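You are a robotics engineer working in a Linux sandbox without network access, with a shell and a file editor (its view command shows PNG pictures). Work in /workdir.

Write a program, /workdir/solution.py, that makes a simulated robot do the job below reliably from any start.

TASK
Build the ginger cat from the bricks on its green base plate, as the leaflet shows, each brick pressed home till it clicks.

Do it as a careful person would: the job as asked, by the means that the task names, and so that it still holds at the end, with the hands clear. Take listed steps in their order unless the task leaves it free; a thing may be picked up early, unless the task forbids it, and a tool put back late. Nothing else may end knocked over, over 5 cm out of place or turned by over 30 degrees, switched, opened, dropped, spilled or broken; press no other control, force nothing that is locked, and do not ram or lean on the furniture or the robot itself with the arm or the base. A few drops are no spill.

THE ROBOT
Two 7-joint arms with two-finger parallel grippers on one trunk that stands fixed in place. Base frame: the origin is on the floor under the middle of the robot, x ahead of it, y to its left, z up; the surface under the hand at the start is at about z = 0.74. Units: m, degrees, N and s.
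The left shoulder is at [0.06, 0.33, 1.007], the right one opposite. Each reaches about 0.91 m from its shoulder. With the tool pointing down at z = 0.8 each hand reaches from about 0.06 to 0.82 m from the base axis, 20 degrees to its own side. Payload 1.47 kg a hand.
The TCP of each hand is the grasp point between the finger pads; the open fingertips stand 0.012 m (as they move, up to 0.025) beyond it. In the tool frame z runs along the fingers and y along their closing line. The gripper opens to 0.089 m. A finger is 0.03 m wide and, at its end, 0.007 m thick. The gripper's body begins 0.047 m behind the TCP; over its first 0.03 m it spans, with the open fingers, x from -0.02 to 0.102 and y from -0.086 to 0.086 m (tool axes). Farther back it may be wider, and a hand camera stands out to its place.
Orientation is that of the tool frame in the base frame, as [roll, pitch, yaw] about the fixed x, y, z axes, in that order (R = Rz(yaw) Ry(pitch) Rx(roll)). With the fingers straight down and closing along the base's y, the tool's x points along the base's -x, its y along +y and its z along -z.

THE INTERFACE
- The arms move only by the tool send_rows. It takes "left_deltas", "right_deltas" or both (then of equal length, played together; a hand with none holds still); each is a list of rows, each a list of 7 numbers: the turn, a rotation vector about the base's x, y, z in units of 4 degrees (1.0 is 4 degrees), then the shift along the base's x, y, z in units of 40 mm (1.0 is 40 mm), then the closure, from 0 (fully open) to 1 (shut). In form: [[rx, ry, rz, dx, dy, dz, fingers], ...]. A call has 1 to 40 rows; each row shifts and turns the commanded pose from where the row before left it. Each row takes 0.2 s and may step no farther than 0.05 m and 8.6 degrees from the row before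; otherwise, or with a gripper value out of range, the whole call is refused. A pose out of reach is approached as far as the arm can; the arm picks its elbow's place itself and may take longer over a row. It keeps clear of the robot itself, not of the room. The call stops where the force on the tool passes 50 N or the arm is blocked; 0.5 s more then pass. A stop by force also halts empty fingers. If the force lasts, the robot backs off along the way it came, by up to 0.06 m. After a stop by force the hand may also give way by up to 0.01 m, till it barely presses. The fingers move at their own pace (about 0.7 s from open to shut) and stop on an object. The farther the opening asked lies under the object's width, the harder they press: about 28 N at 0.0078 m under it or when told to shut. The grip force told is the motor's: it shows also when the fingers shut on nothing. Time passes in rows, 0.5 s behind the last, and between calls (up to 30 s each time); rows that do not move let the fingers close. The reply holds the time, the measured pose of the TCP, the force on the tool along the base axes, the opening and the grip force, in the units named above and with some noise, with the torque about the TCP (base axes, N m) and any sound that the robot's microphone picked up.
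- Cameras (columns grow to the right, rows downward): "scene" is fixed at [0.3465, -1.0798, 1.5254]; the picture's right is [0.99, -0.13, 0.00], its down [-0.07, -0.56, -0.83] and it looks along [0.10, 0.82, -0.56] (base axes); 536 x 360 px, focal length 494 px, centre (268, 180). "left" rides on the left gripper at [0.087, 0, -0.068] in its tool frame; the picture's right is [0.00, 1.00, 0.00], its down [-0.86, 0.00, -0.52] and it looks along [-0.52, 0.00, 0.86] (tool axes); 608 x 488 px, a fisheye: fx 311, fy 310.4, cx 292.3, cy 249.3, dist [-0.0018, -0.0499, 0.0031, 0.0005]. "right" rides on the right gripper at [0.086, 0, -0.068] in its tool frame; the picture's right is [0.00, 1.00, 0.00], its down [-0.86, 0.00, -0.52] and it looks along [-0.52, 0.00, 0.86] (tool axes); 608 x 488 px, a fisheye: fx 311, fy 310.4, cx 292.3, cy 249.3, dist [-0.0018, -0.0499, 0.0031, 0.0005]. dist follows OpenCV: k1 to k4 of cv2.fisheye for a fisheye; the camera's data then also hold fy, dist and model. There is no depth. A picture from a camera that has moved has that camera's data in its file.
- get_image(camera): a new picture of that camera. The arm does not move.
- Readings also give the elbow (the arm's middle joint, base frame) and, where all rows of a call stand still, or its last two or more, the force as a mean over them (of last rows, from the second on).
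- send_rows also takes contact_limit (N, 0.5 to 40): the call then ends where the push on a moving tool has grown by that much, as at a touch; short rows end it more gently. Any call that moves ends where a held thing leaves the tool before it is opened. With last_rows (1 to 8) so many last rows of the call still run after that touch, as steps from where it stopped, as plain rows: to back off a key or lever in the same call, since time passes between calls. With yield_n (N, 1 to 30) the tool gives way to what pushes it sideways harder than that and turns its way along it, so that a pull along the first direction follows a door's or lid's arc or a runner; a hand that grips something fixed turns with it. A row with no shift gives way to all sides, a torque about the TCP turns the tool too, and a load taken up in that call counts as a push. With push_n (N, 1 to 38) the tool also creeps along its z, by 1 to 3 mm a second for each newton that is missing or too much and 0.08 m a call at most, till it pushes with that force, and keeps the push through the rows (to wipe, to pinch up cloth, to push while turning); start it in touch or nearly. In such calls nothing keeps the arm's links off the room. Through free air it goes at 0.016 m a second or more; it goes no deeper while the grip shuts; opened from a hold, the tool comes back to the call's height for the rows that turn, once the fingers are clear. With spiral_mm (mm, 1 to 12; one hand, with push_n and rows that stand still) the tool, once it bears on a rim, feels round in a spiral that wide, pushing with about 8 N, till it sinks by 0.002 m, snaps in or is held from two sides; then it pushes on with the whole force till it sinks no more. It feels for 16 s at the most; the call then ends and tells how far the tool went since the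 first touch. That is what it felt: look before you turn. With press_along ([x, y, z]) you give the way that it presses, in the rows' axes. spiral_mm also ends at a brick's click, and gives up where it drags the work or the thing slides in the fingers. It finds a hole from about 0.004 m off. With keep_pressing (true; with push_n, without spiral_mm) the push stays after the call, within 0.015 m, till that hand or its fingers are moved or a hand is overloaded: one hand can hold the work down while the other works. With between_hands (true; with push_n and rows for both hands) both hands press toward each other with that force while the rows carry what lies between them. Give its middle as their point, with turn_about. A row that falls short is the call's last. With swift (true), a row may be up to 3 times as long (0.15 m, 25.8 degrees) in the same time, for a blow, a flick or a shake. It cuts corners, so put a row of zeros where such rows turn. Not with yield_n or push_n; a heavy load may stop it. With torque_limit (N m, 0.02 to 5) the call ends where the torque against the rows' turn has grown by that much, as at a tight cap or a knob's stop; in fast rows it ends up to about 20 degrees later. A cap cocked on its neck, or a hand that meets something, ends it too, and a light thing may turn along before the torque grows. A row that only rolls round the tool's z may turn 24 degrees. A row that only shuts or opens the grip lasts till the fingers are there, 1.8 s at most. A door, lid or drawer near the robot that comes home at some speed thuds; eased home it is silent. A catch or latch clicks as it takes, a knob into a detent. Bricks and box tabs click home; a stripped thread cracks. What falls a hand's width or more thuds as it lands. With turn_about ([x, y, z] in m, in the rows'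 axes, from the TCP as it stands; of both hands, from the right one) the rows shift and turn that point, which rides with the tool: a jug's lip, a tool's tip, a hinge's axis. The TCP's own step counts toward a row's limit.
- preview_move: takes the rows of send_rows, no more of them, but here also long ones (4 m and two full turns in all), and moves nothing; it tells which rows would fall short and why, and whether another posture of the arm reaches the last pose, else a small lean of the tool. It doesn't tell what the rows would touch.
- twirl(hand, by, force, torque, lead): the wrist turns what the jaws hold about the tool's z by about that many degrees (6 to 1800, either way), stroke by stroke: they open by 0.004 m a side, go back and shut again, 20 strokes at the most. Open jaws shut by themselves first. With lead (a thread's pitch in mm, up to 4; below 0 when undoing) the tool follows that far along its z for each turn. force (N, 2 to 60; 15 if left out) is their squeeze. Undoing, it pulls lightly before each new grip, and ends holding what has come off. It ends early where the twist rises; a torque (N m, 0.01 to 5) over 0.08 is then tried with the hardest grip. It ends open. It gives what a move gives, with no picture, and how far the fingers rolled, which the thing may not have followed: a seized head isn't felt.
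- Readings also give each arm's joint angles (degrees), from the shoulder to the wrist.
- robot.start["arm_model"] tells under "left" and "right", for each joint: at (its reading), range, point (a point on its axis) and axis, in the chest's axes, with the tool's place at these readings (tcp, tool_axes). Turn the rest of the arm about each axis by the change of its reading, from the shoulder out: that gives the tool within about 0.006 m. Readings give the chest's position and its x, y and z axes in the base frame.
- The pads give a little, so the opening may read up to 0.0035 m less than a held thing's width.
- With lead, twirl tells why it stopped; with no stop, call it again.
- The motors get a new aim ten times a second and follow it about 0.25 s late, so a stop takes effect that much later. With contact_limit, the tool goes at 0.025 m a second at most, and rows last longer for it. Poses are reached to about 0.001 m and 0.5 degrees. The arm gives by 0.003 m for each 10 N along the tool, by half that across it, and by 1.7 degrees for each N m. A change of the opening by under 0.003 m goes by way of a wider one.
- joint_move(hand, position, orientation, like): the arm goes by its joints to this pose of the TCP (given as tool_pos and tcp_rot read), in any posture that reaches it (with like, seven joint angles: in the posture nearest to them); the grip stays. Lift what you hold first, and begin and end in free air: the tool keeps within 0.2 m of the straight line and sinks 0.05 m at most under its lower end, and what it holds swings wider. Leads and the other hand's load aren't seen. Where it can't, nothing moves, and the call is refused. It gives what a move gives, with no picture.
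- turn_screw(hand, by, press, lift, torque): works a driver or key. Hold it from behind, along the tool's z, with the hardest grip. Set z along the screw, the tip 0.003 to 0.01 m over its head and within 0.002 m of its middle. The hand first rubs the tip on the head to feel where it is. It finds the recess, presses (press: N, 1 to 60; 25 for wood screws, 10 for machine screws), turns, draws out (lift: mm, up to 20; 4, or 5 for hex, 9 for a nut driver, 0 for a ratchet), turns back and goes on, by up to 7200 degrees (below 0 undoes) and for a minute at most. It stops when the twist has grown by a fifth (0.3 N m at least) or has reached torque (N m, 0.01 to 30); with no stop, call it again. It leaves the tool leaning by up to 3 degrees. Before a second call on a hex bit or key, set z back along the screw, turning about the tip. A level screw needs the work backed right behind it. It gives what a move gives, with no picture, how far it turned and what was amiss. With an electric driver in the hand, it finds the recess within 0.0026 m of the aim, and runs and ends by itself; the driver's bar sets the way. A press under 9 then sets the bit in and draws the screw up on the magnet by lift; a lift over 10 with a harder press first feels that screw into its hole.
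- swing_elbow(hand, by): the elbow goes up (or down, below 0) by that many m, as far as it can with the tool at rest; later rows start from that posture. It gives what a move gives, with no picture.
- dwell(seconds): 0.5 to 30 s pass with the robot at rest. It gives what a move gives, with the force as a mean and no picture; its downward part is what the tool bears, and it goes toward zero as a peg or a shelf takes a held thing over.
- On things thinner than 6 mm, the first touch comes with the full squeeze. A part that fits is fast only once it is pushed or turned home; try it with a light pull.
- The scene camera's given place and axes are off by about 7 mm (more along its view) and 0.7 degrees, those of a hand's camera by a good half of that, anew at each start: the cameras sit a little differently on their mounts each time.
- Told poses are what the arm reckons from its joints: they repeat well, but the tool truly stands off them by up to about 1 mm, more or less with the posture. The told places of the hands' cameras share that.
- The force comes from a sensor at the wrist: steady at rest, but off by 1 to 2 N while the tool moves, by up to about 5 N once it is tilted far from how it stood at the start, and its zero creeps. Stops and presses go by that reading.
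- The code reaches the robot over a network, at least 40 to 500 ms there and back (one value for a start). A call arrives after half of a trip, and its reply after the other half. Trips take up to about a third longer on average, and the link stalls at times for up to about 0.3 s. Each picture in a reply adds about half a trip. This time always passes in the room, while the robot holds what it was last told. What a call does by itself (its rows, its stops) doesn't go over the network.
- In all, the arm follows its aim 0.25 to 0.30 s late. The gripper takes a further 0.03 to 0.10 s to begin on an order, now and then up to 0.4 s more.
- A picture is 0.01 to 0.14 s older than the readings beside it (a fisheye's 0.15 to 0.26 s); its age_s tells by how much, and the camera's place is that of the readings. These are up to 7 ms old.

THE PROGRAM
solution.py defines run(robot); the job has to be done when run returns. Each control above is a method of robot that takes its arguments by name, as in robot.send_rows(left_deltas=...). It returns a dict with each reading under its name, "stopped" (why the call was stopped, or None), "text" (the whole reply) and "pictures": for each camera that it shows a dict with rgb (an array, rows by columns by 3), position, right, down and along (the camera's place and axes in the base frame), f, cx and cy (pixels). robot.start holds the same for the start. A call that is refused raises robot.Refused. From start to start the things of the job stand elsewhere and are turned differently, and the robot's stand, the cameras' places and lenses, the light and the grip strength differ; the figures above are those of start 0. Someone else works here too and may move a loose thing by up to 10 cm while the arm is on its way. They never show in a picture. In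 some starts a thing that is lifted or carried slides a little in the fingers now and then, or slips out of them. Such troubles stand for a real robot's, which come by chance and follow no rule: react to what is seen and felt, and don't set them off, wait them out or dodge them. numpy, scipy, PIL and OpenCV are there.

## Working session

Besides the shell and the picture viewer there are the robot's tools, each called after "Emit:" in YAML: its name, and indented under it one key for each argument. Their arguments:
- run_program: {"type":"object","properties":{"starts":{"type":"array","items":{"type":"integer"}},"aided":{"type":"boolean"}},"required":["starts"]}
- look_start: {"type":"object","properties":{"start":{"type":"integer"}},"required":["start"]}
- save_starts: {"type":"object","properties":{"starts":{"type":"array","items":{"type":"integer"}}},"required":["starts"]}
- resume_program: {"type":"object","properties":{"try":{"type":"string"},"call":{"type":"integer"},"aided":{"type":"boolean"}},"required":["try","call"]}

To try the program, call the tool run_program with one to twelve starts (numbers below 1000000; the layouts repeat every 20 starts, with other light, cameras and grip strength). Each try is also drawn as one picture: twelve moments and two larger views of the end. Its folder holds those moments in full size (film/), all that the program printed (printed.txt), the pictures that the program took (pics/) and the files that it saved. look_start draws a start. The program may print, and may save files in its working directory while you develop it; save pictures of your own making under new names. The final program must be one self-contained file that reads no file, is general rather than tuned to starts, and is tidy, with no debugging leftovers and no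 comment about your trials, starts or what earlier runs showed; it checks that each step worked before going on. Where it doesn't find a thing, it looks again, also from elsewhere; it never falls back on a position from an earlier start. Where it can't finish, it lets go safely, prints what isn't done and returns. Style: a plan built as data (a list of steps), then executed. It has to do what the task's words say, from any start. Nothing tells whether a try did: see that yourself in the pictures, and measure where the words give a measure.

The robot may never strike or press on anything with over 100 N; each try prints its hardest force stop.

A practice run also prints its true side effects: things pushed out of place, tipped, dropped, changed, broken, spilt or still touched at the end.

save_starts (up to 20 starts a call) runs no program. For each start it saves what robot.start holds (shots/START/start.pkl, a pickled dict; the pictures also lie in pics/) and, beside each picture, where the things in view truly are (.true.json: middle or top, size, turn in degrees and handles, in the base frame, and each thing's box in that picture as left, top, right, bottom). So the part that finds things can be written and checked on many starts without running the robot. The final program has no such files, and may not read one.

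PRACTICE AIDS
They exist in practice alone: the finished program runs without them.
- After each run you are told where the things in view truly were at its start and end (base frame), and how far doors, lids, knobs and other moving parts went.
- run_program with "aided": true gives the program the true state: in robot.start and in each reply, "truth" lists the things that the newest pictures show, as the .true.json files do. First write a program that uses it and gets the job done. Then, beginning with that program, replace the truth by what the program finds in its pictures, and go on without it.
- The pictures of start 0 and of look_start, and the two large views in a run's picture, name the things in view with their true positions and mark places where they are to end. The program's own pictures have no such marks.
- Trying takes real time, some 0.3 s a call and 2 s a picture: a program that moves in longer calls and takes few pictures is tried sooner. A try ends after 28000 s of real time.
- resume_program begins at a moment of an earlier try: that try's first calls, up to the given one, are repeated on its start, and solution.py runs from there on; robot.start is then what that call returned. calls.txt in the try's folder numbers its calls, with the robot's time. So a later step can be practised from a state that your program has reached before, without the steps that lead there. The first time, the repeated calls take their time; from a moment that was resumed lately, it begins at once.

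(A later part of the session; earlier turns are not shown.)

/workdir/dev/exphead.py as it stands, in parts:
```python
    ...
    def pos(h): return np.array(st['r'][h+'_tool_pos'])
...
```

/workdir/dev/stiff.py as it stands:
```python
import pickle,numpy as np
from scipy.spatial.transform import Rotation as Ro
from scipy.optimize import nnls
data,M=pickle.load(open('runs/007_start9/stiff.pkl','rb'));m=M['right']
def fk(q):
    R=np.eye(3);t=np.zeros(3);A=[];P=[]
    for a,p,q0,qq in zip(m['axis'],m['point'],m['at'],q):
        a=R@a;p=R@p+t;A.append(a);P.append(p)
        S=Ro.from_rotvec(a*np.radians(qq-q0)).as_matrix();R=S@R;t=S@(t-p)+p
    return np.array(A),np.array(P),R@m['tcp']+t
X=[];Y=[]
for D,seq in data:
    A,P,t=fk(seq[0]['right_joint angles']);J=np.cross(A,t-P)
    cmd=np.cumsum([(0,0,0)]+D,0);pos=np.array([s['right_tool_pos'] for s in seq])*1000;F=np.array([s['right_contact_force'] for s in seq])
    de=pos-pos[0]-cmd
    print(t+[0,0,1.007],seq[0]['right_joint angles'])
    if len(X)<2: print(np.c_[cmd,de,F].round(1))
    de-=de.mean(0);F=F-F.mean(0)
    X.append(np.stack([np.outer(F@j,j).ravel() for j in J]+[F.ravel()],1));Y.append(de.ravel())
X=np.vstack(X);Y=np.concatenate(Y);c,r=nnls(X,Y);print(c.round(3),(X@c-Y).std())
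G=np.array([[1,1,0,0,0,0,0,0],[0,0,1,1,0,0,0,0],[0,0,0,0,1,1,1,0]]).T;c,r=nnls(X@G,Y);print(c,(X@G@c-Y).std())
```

Emit:
run_program:
  starts: [0,1,2,3,5,6,10,11,14,15]
  aided: true

```text
start 0: the program ran to its end; ended at 38 s after 27 calls; force stops 0; side effects: none; picture: runs/008_start0/film.png
truly, at the start (base frame, m): green base plate middle [0.507, 0.084, 0.745], turned -26.0 degrees; white two-by-two brick middle [0.682, -0.082, 0.752], turned 154.0 degrees; white two-by-two brick middle [0.482, -0.03, 0.752], turned -72.0 degrees; orange two-by-two brick middle [0.58, -0.051, 0.752], turned 125.0 degrees; orange two-by-two brick middle [0.397, -0.263, 0.752], turned -73.0 degrees; orange two-by-six brick middle [0.497, 0.226, 0.752], turned -8.0 degrees; orange two-by-two brick middle [0.364, -0.324, 0.752], turned 156.0 degrees; brown two-by-two brick middle [0.371, -0.137, 0.752], turned -129.0 degrees; white two-by-two brick middle [0.376, 0.123, 0.752], turned -57.0 degrees; orange two-by-two brick middle [0.694, 0.128, 0.752], turned -176.0 degrees; red two-by-two building plate middle [0.6, 0.321, 0.745], turned 149.0 degrees; brown two-by-two brick middle [0.407, 0.265, 0.752], turned -173.0 degrees; white two-by-four brick middle [0.52, -0.125, 0.752], turned 121.0 degrees; light green one-by-two brick middle [0.335, 0.275, 0.752], turned -17.0 degrees; orange two-by-two brick middle [0.61, 0.238, 0.752], turned 25.0 degrees; light green one-by-two brick middle [0.699, 0.009, 0.752], turned -172.0 degrees
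truly, at the end (base frame, m): green base plate middle [0.507, 0.084, 0.745], turned -26.0 degrees; white two-by-two brick middle [0.682, -0.082, 0.752], turned 154.0 degrees; white two-by-two brick middle [0.482, -0.03, 0.752], turned -72.0 degrees; orange two-by-two brick middle [0.58, -0.051, 0.752], turned 125.0 degrees; orange two-by-two brick middle [0.397, -0.263, 0.752], turned -73.0 degrees; orange two-by-six brick middle [0.497, 0.226, 0.752], turned -8.0 degrees; orange two-by-two brick middle [0.364, -0.324, 0.752], turned 156.0 degrees; brown two-by-two brick middle [0.371, -0.137, 0.752], turned -129.0 degrees; white two-by-two brick middle [0.376, 0.123, 0.752], turned -57.0 degrees; orange two-by-two brick middle [0.694, 0.128, 0.752], turned -176.0 degrees; red two-by-two building plate middle [0.6, 0.321, 0.745], turned 149.0 degrees; brown two-by-two brick middle [0.407, 0.265, 0.752], turned -173.0 degrees; white two-by-four brick middle [0.52, -0.125, 0.752], turned 121.0 degrees; light green one-by-two brick middle [0.335, 0.275, 0.752], turned -17.0 degrees; orange two-by-two brick middle [0.61, 0.238, 0.752], turned 25.0 degrees; light green one-by-two brick middle [0.699, 0.009, 0.752], turned -172.0 degrees

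start 1: the program ran to its end; ended at 36 s after 25 calls; force stops 0; side effects: none; picture: runs/008_start1/film.png
truly, at the start (base frame, m): green base plate middle [0.573, -0.074, 0.745], turned -90.0 degrees; white two-by-two brick middle [0.669, -0.151, 0.752], turned 50.0 degrees; white two-by-two brick middle [0.526, -0.427, 0.752], turned 157.0 degrees; orange two-by-two brick middle [0.435, 0.15, 0.752], turned 72.0 degrees; orange two-by-two brick middle [0.559, -0.305, 0.752], turned -117.0 degrees; orange two-by-six brick middle [0.618, 0.213, 0.752], turned 134.0 degrees; orange two-by-two brick middle [0.434, 0.047, 0.752], turned 153.0 degrees; brown two-by-two brick middle [0.678, -0.062, 0.752], turned 14.0 degrees; white two-by-two brick middle [0.38, 0.151, 0.752], turned -171.0 degrees; orange two-by-two brick middle [0.576, 0.027, 0.752], turned 74.0 degrees; red two-by-two building plate middle [0.674, 0.115, 0.745], turned 159.0 degrees; brown two-by-two brick middle [0.521, 0.218, 0.752], turned -76.0 degrees; white two-by-four brick middle [0.477, -0.085, 0.752], turned 100.0 degrees; light green one-by-two brick middle [0.711, 0.017, 0.752], turned 68.0 degrees; orange two-by-two brick middle [0.419, -0.119, 0.752], turned -149.0 degrees; light green one-by-two brick middle [0.507, 0.085, 0.752], turned -133.0 degrees
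truly, at the end (base frame, m): green base plate middle [0.573, -0.074, 0.745], turned -90.0 degrees; white two-by-two brick middle [0.669, -0.151, 0.752], turned 50.0 degrees; white two-by-two brick middle [0.526, -0.427, 0.752], turned 157.0 degrees; orange two-by-two brick middle [0.435, 0.15, 0.752], turned 72.0 degrees; orange two-by-two brick middle [0.559, -0.305, 0.752], turned -117.0 degrees; orange two-by-six brick middle [0.618, 0.213, 0.752], turned 134.0 degrees; orange two-by-two brick middle [0.434, 0.047, 0.752], turned 153.0 degrees; brown two-by-two brick middle [0.678, -0.062, 0.752], turned 14.0 degrees; white two-by-two brick middle [0.38, 0.151, 0.752], turned -171.0 degrees; orange two-by-two brick middle [0.576, 0.027, 0.752], turned 74.0 degrees; red two-by-two building plate middle [0.674, 0.115, 0.745], turned 159.0 degrees; brown two-by-two brick middle [0.521, 0.218, 0.752], turned -76.0 degrees; white two-by-four brick middle [0.477, -0.085, 0.752], turned 100.0 degrees; light green one-by-two brick middle [0.711, 0.017, 0.752], turned 68.0 degrees; orange two-by-two brick middle [0.419, -0.119, 0.752], turned -149.0 degrees; light green one-by-two brick middle [0.507, 0.085, 0.752], turned -133.0 degrees

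start 2: the program ran to its end; ended at 41 s after 27 calls; force stops 0; side effects: none; picture: runs/008_start2/film.png
truly, at the start (base frame, m): green base plate middle [0.439, -0.045, 0.745], turned -99.0 degrees; white two-by-two brick middle [0.4, -0.425, 0.752], turned 180.0 degrees; white two-by-two brick middle [0.242, 0.029, 0.752], turned -50.0 degrees; orange two-by-two brick middle [0.279, 0.232, 0.752], turned 11.0 degrees; orange two-by-two brick middle [0.306, -0.024, 0.752], turned -165.0 degrees; orange two-by-six brick middle [0.388, 0.315, 0.752], turned -104.0 degrees; orange two-by-two brick middle [0.233, -0.142, 0.752], turned -46.0 degrees; brown two-by-two brick middle [0.456, -0.205, 0.752], turned -178.0 degrees; white two-by-two brick middle [0.251, 0.144, 0.752], turned -45.0 degrees; orange two-by-two brick middle [0.373, -0.29, 0.752], turned 63.0 degrees; red two-by-two building plate middle [0.618, 0.158, 0.745], turned -102.0 degrees; brown two-by-two brick middle [0.617, 0.02, 0.752], turned -18.0 degrees; white two-by-four brick middle [0.508, 0.068, 0.752], turned 25.0 degrees; light green one-by-two brick middle [0.431, 0.142, 0.752], turned 16.0 degrees; orange two-by-two brick middle [0.287, 0.086, 0.752], turned -175.0 degrees; light green one-by-two brick middle [0.513, 0.361, 0.752], turned 85.0 degrees
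truly, at the end (base frame, m): green base plate middle [0.439, -0.045, 0.745], turned -99.0 degrees; white two-by-two brick middle [0.4, -0.425, 0.752], turned 180.0 degrees; white two-by-two brick middle [0.242, 0.029, 0.752], turned -50.0 degrees; orange two-by-two brick middle [0.279, 0.232, 0.752], turned 11.0 degrees; orange two-by-two brick middle [0.306, -0.024, 0.752], turned -165.0 degrees; orange two-by-six brick middle [0.388, 0.315, 0.752], turned -104.0 degrees; orange two-by-two brick middle [0.233, -0.142, 0.752], turned -46.0 degrees; brown two-by-two brick middle [0.456, -0.205, 0.752], turned -178.0 degrees; white two-by-two brick middle [0.251, 0.144, 0.752], turned -45.0 degrees; orange two-by-two brick middle [0.373, -0.29, 0.752], turned 63.0 degrees; red two-by-two building plate middle [0.618, 0.158, 0.745], turned -102.0 degrees; brown two-by-two brick middle [0.617, 0.02, 0.752], turned -18.0 degrees; white two-by-four brick middle [0.508, 0.068, 0.752], turned 25.0 degrees; light green one-by-two brick middle [0.431, 0.142, 0.752], turned 16.0 degrees; orange two-by-two brick middle [0.287, 0.086, 0.752], turned -175.0 degrees; light green one-by-two brick middle [0.513, 0.361, 0.752], turned 85.0 degrees

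start 3: the program ran to its end; ended at 44 s after 25 calls; force stops 0; side effects: none; picture: runs/008_start3/film.png
truly, at the start (base frame, m): green base plate middle [0.433, -0.035, 0.745], turned -151.0 degrees; white two-by-two brick middle [0.32, -0.101, 0.752], turned 10.0 degrees; white two-by-two brick middle [0.549, -0.049, 0.752], turned 159.0 degrees; orange two-by-two brick middle [0.64, 0.136, 0.752], turned 28.0 degrees; orange two-by-two brick middle [0.357, -0.211, 0.752], turned 125.0 degrees; orange two-by-six brick middle [0.589, 0.238, 0.752], turned 146.0 degrees; orange two-by-two brick middle [0.613, -0.156, 0.752], turned 162.0 degrees; brown two-by-two brick middle [0.577, -0.318, 0.752], turned 7.0 degrees; white two-by-two brick middle [0.618, -0.099, 0.752], turned -160.0 degrees; orange two-by-two brick middle [0.332, -0.446, 0.752], turned 59.0 degrees; red two-by-two building plate middle [0.688, -0.08, 0.745], turned 65.0 degrees; brown two-by-two brick middle [0.418, 0.076, 0.752], turned 151.0 degrees; white two-by-four brick middle [0.468, -0.241, 0.752], turned -168.0 degrees; light green one-by-two brick middle [0.311, -0.037, 0.752], turned -32.0 degrees; orange two-by-two brick middle [0.604, 0.062, 0.752], turned 144.0 degrees; light green one-by-two brick middle [0.435, 0.19, 0.752], turned -155.0 degrees
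truly, at the end (base frame, m): green base plate middle [0.433, -0.035, 0.745], turned -151.0 degrees; white two-by-two brick middle [0.32, -0.101, 0.752], turned 10.0 degrees; white two-by-two brick middle [0.549, -0.049, 0.752], turned 159.0 degrees; orange two-by-two brick middle [0.64, 0.136, 0.752], turned 28.0 degrees; orange two-by-two brick middle [0.357, -0.211, 0.752], turned 125.0 degrees; orange two-by-six brick middle [0.589, 0.238, 0.752], turned 146.0 degrees; orange two-by-two brick middle [0.613, -0.156, 0.752], turned 162.0 degrees; brown two-by-two brick middle [0.577, -0.318, 0.752], turned 7.0 degrees; white two-by-two brick middle [0.618, -0.099, 0.752], turned -160.0 degrees; orange two-by-two brick middle [0.332, -0.446, 0.752], turned 59.0 degrees; red two-by-two building plate middle [0.688, -0.08, 0.745], turned 65.0 degrees; brown two-by-two brick middle [0.418, 0.076, 0.752], turned 151.0 degrees; white two-by-four brick middle [0.468, -0.241, 0.752], turned -168.0 degrees; light green one-by-two brick middle [0.311, -0.037, 0.752], turned -32.0 degrees; orange two-by-two brick middle [0.604, 0.062, 0.752], turned 144.0 degrees; light green one-by-two brick middle [0.435, 0.19, 0.752], turned -155.0 degrees

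start 5: the program ran to its end; ended at 45 s after 27 calls; force stops 0; side effects: none; picture: runs/008_start5/film.png
truly, at the start (base frame, m): green base plate middle [0.669, -0.024, 0.745], turned 93.0 degrees; white two-by-two brick middle [0.436, -0.054, 0.752], turned 124.0 degrees; white two-by-two brick middle [0.519, -0.045, 0.752], turned 149.0 degrees; orange two-by-two brick middle [0.648, 0.097, 0.752], turned 56.0 degrees; orange two-by-two brick middle [0.491, -0.131, 0.752], turned 81.0 degrees; orange two-by-six brick middle [0.461, 0.245, 0.752], turned 148.0 degrees; orange two-by-two brick middle [0.435, -0.413, 0.752], turned -23.0 degrees; brown two-by-two brick middle [0.623, -0.222, 0.752], turned -98.0 degrees; white two-by-two brick middle [0.355, 0.045, 0.752], turned -147.0 degrees; orange two-by-two brick middle [0.539, -0.236, 0.752], turned 39.0 degrees; red two-by-two building plate middle [0.405, -0.125, 0.745], turned 171.0 degrees; brown two-by-two brick middle [0.465, 0.355, 0.752], turned -4.0 degrees; white two-by-four brick middle [0.434, 0.135, 0.752], turned -130.0 degrees; light green one-by-two brick middle [0.501, 0.019, 0.752], turned -73.0 degrees; orange two-by-two brick middle [0.736, 0.3, 0.752], turned -8.0 degrees; light green one-by-two brick middle [0.323, 0.148, 0.752], turned 22.0 degrees
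truly, at the end (base frame, m): green base plate middle [0.669, -0.024, 0.745], turned 93.0 degrees; white two-by-two brick middle [0.436, -0.054, 0.752], turned 124.0 degrees; white two-by-two brick middle [0.519, -0.045, 0.752], turned 149.0 degrees; orange two-by-two brick middle [0.648, 0.097, 0.752], turned 56.0 degrees; orange two-by-two brick middle [0.491, -0.131, 0.752], turned 81.0 degrees; orange two-by-six brick middle [0.461, 0.245, 0.752], turned 148.0 degrees; orange two-by-two brick middle [0.435, -0.413, 0.752], turned -23.0 degrees; brown two-by-two brick middle [0.623, -0.222, 0.752], turned -98.0 degrees; white two-by-two brick middle [0.355, 0.045, 0.752], turned -147.0 degrees; orange two-by-two brick middle [0.539, -0.236, 0.752], turned 39.0 degrees; red two-by-two building plate middle [0.405, -0.125, 0.745], turned 171.0 degrees; brown two-by-two brick middle [0.465, 0.355, 0.752], turned -4.0 degrees; white two-by-four brick middle [0.434, 0.135, 0.752], turned -130.0 degrees; light green one-by-two brick middle [0.501, 0.019, 0.752], turned -73.0 degrees; orange two-by-two brick middle [0.736, 0.3, 0.752], turned -8.0 degrees; light green one-by-two brick middle [0.323, 0.148, 0.752], turned 22.0 degrees

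start 6: the program ran to its end; ended at 47 s after 27 calls; force stops 0; side effects: none; picture: runs/008_start6/film.png
truly, at the start (base frame, m): green base plate middle [0.587, 0.013, 0.745], turned 18.0 degrees; white two-by-two brick middle [0.351, -0.237, 0.752], turned -159.0 degrees; white two-by-two brick middle [0.616, -0.226, 0.752], turned -97.0 degrees; orange two-by-two brick middle [0.517, 0.403, 0.752], turned 136.0 degrees; orange two-by-two brick middle [0.52, -0.137, 0.752], turned -99.0 degrees; orange two-by-six brick middle [0.675, 0.316, 0.752], turned 143.0 degrees; orange two-by-two brick middle [0.396, 0.013, 0.752], turned 146.0 degrees; brown two-by-two brick middle [0.431, -0.06, 0.752], turned -33.0 degrees; white two-by-two brick middle [0.372, 0.295, 0.752], turned -89.0 degrees; orange two-by-two brick middle [0.339, 0.077, 0.752], turned 43.0 degrees; red two-by-two building plate middle [0.562, 0.224, 0.745], turned 0.0 degrees; brown two-by-two brick middle [0.43, 0.342, 0.752], turned 106.0 degrees; white two-by-four brick middle [0.546, -0.322, 0.752], turned -83.0 degrees; light green one-by-two brick middle [0.642, 0.173, 0.752], turned -158.0 degrees; orange two-by-two brick middle [0.403, 0.09, 0.752], turned 73.0 degrees; light green one-by-two brick middle [0.478, -0.188, 0.752], turned 2.0 degrees
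truly, at the end (base frame, m): green base plate middle [0.587, 0.013, 0.745], turned 18.0 degrees; white two-by-two brick middle [0.351, -0.237, 0.752], turned -159.0 degrees; white two-by-two brick middle [0.616, -0.226, 0.752], turned -97.0 degrees; orange two-by-two brick middle [0.517, 0.403, 0.752], turned 136.0 degrees; orange two-by-two brick middle [0.52, -0.137, 0.752], turned -99.0 degrees; orange two-by-six brick middle [0.675, 0.316, 0.752], turned 143.0 degrees; brown two-by-two brick middle [0.431, -0.06, 0.752], turned -33.0 degrees; white two-by-two brick middle [0.372, 0.295, 0.752], turned -89.0 degrees; orange two-by-two brick middle [0.339, 0.077, 0.752], turned 43.0 degrees; red two-by-two building plate middle [0.562, 0.224, 0.745], turned 0.0 degrees; brown two-by-two brick middle [0.43, 0.342, 0.752], turned 106.0 degrees; white two-by-four brick middle [0.546, -0.322, 0.752], turned -83.0 degrees; light green one-by-two brick middle [0.642, 0.173, 0.752], turned -158.0 degrees; orange two-by-two brick middle [0.403, 0.09, 0.752], turned 73.0 degrees; light green one-by-two brick middle [0.478, -0.188, 0.752], turned 2.0 degrees; orange two-by-two sloped brick middle [0.524, 0.155, 0.752], turned 110.0 degrees

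start 10: the program ran to its end; ended at 49 s after 27 calls; force stops 0; side effects: none; picture: runs/008_start10/film.png
truly, at the start (base frame, m): green base plate middle [0.421, 0.058, 0.745], turned -99.0 degrees; white two-by-two brick middle [0.528, 0.068, 0.752], turned -61.0 degrees; white two-by-two brick middle [0.469, -0.395, 0.752], turned 44.0 degrees; orange two-by-two brick middle [0.464, -0.108, 0.752], turned -160.0 degrees; orange two-by-two brick middle [0.576, -0.194, 0.752], turned 149.0 degrees; orange two-by-six brick middle [0.746, 0.176, 0.752], turned 20.0 degrees; orange two-by-two brick middle [0.7, -0.075, 0.752], turned -37.0 degrees; brown two-by-two brick middle [0.669, -0.298, 0.752], turned -130.0 degrees; white two-by-two brick middle [0.517, 0.374, 0.752], turned 162.0 degrees; orange two-by-two brick middle [0.52, -0.036, 0.752], turned 130.0 degrees; red two-by-two building plate middle [0.587, 0.258, 0.745], turned 72.0 degrees; brown two-by-two brick middle [0.427, 0.282, 0.752], turned -55.0 degrees; white two-by-four brick middle [0.59, -0.092, 0.752], turned -65.0 degrees; light green one-by-two brick middle [0.705, 0.252, 0.752], turned -71.0 degrees; orange two-by-two brick middle [0.615, 0.138, 0.752], turned -176.0 degrees; light green one-by-two brick middle [0.651, 0.008, 0.752], turned 45.0 degrees
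truly, at the end (base frame, m): green base plate middle [0.421, 0.058, 0.745], turned -99.0 degrees; white two-by-two brick middle [0.528, 0.068, 0.752], turned -61.0 degrees; white two-by-two brick middle [0.469, -0.395, 0.752], turned 44.0 degrees; orange two-by-two brick middle [0.464, -0.108, 0.752], turned -160.0 degrees; orange two-by-two brick middle [0.576, -0.194, 0.752], turned 149.0 degrees; orange two-by-six brick middle [0.746, 0.176, 0.752], turned 20.0 degrees; orange two-by-two brick middle [0.7, -0.075, 0.752], turned -37.0 degrees; brown two-by-two brick middle [0.669, -0.298, 0.752], turned -130.0 degrees; white two-by-two brick middle [0.517, 0.374, 0.752], turned 162.0 degrees; orange two-by-two brick middle [0.52, -0.036, 0.752], turned 130.0 degrees; red two-by-two building plate middle [0.587, 0.258, 0.745], turned 72.0 degrees; brown two-by-two brick middle [0.427, 0.282, 0.752], turned -55.0 degrees; white two-by-four brick middle [0.59, -0.092, 0.752], turned -65.0 degrees; light green one-by-two brick middle [0.705, 0.252, 0.752], turned -71.0 degrees; orange two-by-two brick middle [0.615, 0.138, 0.752], turned -176.0 degrees; light green one-by-two brick middle [0.651, 0.008, 0.752], turned 45.0 degrees

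start 11: the program ran to its end; ended at 38 s after 23 calls; force stops 0; side effects: none; picture: runs/008_start11/film.png
truly, at the start (base frame, m): green base plate middle [0.681, -0.275, 0.745], turned 84.0 degrees; white two-by-two brick middle [0.609, -0.496, 0.752], turned 156.0 degrees; white two-by-two brick middle [0.546, -0.414, 0.752], turned -164.0 degrees; orange two-by-two brick middle [0.488, -0.078, 0.752], turned -118.0 degrees; orange two-by-two brick middle [0.566, -0.222, 0.752], turned 24.0 degrees; orange two-by-six brick middle [0.634, 0.16, 0.752], turned -162.0 degrees; orange two-by-two brick middle [0.583, -0.077, 0.752], turned 17.0 degrees; brown two-by-two brick middle [0.416, -0.135, 0.752], turned 118.0 degrees; white two-by-two brick middle [0.423, 0.107, 0.752], turned 33.0 degrees; orange two-by-two brick middle [0.452, -0.276, 0.752], turned -98.0 degrees; red two-by-two building plate middle [0.649, 0.034, 0.745], turned -123.0 degrees; brown two-by-two brick middle [0.718, -0.062, 0.752], turned 121.0 degrees; white two-by-four brick middle [0.454, 0.026, 0.752], turned -71.0 degrees; light green one-by-two brick middle [0.636, -0.037, 0.752], turned -93.0 degrees; orange two-by-two brick middle [0.494, -0.144, 0.752], turned 72.0 degrees; light green one-by-two brick middle [0.552, -0.133, 0.752], turned -6.0 degrees
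truly, at the end (base frame, m): green base plate middle [0.681, -0.275, 0.745], turned 84.0 degrees; white two-by-two brick middle [0.609, -0.496, 0.752], turned 156.0 degrees; white two-by-two brick middle [0.546, -0.414, 0.752], turned -164.0 degrees; orange two-by-two brick middle [0.488, -0.078, 0.752], turned -118.0 degrees; orange two-by-two brick middle [0.566, -0.222, 0.752], turned 24.0 degrees; orange two-by-six brick middle [0.634, 0.16, 0.752], turned -162.0 degrees; orange two-by-two brick middle [0.583, -0.077, 0.752], turned 17.0 degrees; brown two-by-two brick middle [0.416, -0.135, 0.752], turned 118.0 degrees; white two-by-two brick middle [0.423, 0.107, 0.752], turned 33.0 degrees; orange two-by-two brick middle [0.452, -0.276, 0.752], turned -98.0 degrees; red two-by-two building plate middle [0.649, 0.034, 0.745], turned -123.0 degrees; brown two-by-two brick middle [0.718, -0.062, 0.752], turned 121.0 degrees; white two-by-four brick middle [0.454, 0.026, 0.752], turned -71.0 degrees; light green one-by-two brick middle [0.636, -0.037, 0.752], turned -93.0 degrees; orange two-by-two brick middle [0.494, -0.144, 0.752], turned 72.0 degrees; light green one-by-two brick middle [0.552, -0.133, 0.752], turned -6.0 degrees

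start 14: the program ran to its end; ended at 39 s after 27 calls; force stops 0; side effects: none; picture: runs/008_start14/film.png
truly, at the start (base frame, m): green base plate middle [0.575, 0.111, 0.745], turned 56.0 degrees; white two-by-two brick middle [0.459, -0.02, 0.752], turned -68.0 degrees; white two-by-two brick middle [0.514, -0.088, 0.752], turned -58.0 degrees; orange two-by-two brick middle [0.637, 0.355, 0.752], turned -113.0 degrees; orange two-by-two brick middle [0.352, -0.277, 0.752], turned -170.0 degrees; orange two-by-six brick middle [0.732, 0.274, 0.752], turned -41.0 degrees; orange two-by-two brick middle [0.628, -0.157, 0.752], turned -73.0 degrees; brown two-by-two brick middle [0.567, -0.07, 0.752], turned -177.0 degrees; white two-by-two brick middle [0.443, 0.205, 0.752], turned 11.0 degrees; orange two-by-two brick middle [0.704, 0.126, 0.752], turned 141.0 degrees; red two-by-two building plate middle [0.334, 0.044, 0.745], turned 106.0 degrees; brown two-by-two brick middle [0.582, 0.256, 0.752], turned -21.0 degrees; white two-by-four brick middle [0.384, -0.156, 0.752], turned -8.0 degrees; light green one-by-two brick middle [0.645, 0.235, 0.752], turned -31.0 degrees; orange two-by-two brick middle [0.43, 0.048, 0.752], turned -130.0 degrees; light green one-by-two brick middle [0.51, 0.334, 0.752], turned -86.0 degrees
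truly, at the end (base frame, m): green base plate middle [0.575, 0.111, 0.745], turned 56.0 degrees; white two-by-two brick middle [0.459, -0.02, 0.752], turned -68.0 degrees; white two-by-two brick middle [0.514, -0.088, 0.752], turned -58.0 degrees; orange two-by-two brick middle [0.637, 0.355, 0.752], turned -113.0 degrees; orange two-by-two brick middle [0.352, -0.277, 0.752], turned -170.0 degrees; orange two-by-six brick middle [0.732, 0.274, 0.752], turned -41.0 degrees; orange two-by-two brick middle [0.628, -0.157, 0.752], turned -73.0 degrees; brown two-by-two brick middle [0.567, -0.07, 0.752], turned -177.0 degrees; white two-by-two brick middle [0.443, 0.205, 0.752], turned 11.0 degrees; orange two-by-two brick middle [0.704, 0.126, 0.752], turned 141.0 degrees; red two-by-two building plate middle [0.334, 0.044, 0.745], turned 106.0 degrees; brown two-by-two brick middle [0.582, 0.256, 0.752], turned -21.0 degrees; white two-by-four brick middle [0.384, -0.156, 0.752], turned -8.0 degrees; light green one-by-two brick middle [0.645, 0.235, 0.752], turned -31.0 degrees; orange two-by-two brick middle [0.43, 0.048, 0.752], turned -130.0 degrees; light green one-by-two brick middle [0.51, 0.334, 0.752], turned -86.0 degrees

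start 15: the program ran to its end; ended at 50 s after 27 calls; force stops 0; side effects: none; picture: runs/008_start15/film.png
truly, at the start (base frame, m): green base plate middle [0.53, -0.112, 0.745], turned 162.0 degrees; white two-by-two brick middle [0.532, 0.03, 0.752], turned 163.0 degrees; white two-by-two brick middle [0.353, -0.19, 0.752], turned 98.0 degrees; orange two-by-two brick middle [0.691, 0.228, 0.752], turned 80.0 degrees; orange two-by-two brick middle [0.343, -0.38, 0.752], turned 55.0 degrees; orange two-by-six brick middle [0.643, 0.078, 0.752], turned 144.0 degrees; orange two-by-two brick middle [0.288, 0.03, 0.752], turned 145.0 degrees; brown two-by-two brick middle [0.423, -0.356, 0.752], turned 95.0 degrees; white two-by-two brick middle [0.446, 0.084, 0.752], turned 121.0 degrees; orange two-by-two brick middle [0.424, -0.257, 0.752], turned 145.0 degrees; red two-by-two building plate middle [0.353, 0.281, 0.745], turned -4.0 degrees; brown two-by-two brick middle [0.327, 0.091, 0.752], turned 142.0 degrees; white two-by-four brick middle [0.396, -0.081, 0.752], turned -163.0 degrees; light green one-by-two brick middle [0.493, 0.28, 0.752], turned 87.0 degrees; orange two-by-two brick middle [0.388, 0.003, 0.752], turned 165.0 degrees; light green one-by-two brick middle [0.431, 0.189, 0.752], turned -134.0 degrees
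truly, at the end (base frame, m): green base plate middle [0.53, -0.112, 0.745], turned 162.0 degrees; white two-by-two brick middle [0.532, 0.03, 0.752], turned 163.0 degrees; white two-by-two brick middle [0.353, -0.19, 0.752], turned 98.0 degrees; orange two-by-two brick middle [0.691, 0.228, 0.752], turned 80.0 degrees; orange two-by-two brick middle [0.343, -0.38, 0.752], turned 55.0 degrees; orange two-by-six brick middle [0.643, 0.078, 0.752], turned 144.0 degrees; orange two-by-two brick middle [0.288, 0.03, 0.752], turned 145.0 degrees; brown two-by-two brick middle [0.423, -0.356, 0.752], turned 95.0 degrees; white two-by-two brick middle [0.446, 0.084, 0.752], turned 121.0 degrees; orange two-by-two brick middle [0.424, -0.257, 0.752], turned 145.0 degrees; red two-by-two building plate middle [0.353, 0.281, 0.745], turned -4.0 degrees; brown two-by-two brick middle [0.327, 0.091, 0.752], turned 142.0 degrees; white two-by-four brick middle [0.396, -0.081, 0.752], turned -163.0 degrees; light green one-by-two brick middle [0.493, 0.28, 0.752], turned 87.0 degrees; orange two-by-two brick middle [0.388, 0.003, 0.752], turned 165.0 degrees; light green one-by-two brick middle [0.431, 0.189, 0.752], turned -134.0 degrees
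```

```bash
cd /workdir
cat >> dev/stiff.py <<'E'
print('per place')
for D,seq in data:
    cmd=np.cumsum([(0,0,0)]+D,0);pos=np.array([s['right_tool_pos'] for s in seq])*1000;F=np.array([s['right_contact_force'] for s in seq])
    de=pos-pos[0]-cmd;de-=de.mean(0);F=F-F.mean(0)
    K=np.linalg.lstsq(de,F,rcond=None)[0].T;C=np.linalg.inv(K);r=pos[0,:2]-[60,-330];n=np.linalg.norm(r);r/=n
    B=np.array([[r[0],r[1],0],[-r[1],r[0],0],[0,0,1]]);print(round(n),(B@C@B.T).round(2).tolist())
E
python3 dev/stiff.py | tail -6; python3 -c "
import pickle,cv2,numpy as np
I=[]
for s,k in zip([0,1,2,3,5,6,10,11,14,15,2,10],[0,0,0,0,0,0,0,0,0,0,4,4]):
    L=[l for l in pickle.load(open(f'runs/008_start{s}/log.pkl','rb')) if l['tag']=='survey'];I.append(L[k]['pic']['rgb'][:400])
cv2.imwrite('m.png',np.vstack([np.hstack(I[i:i+3]) for i in (0,3,6,9)])[...,::-1])
"
```

```text
per place
456 [[0.72, -0.08, 0.28], [-0.22, 1.03, 0.0], [0.3, 0.05, 0.52]]
662 [[0.53, -0.05, 0.3], [-0.08, 1.74, 0.07], [0.31, 0.26, 0.83]]
257 [[0.77, 0.02, 0.28], [-0.14, 0.28, -0.0], [0.3, -0.0, 0.38]]
534 [[0.93, 0.33, 0.43], [0.31, 1.04, 0.06], [0.33, -0.02, 0.63]]
474 [[0.51, 0.07, 0.22], [0.09, 0.69, -0.06], [0.22, -0.09, 0.55]]
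```

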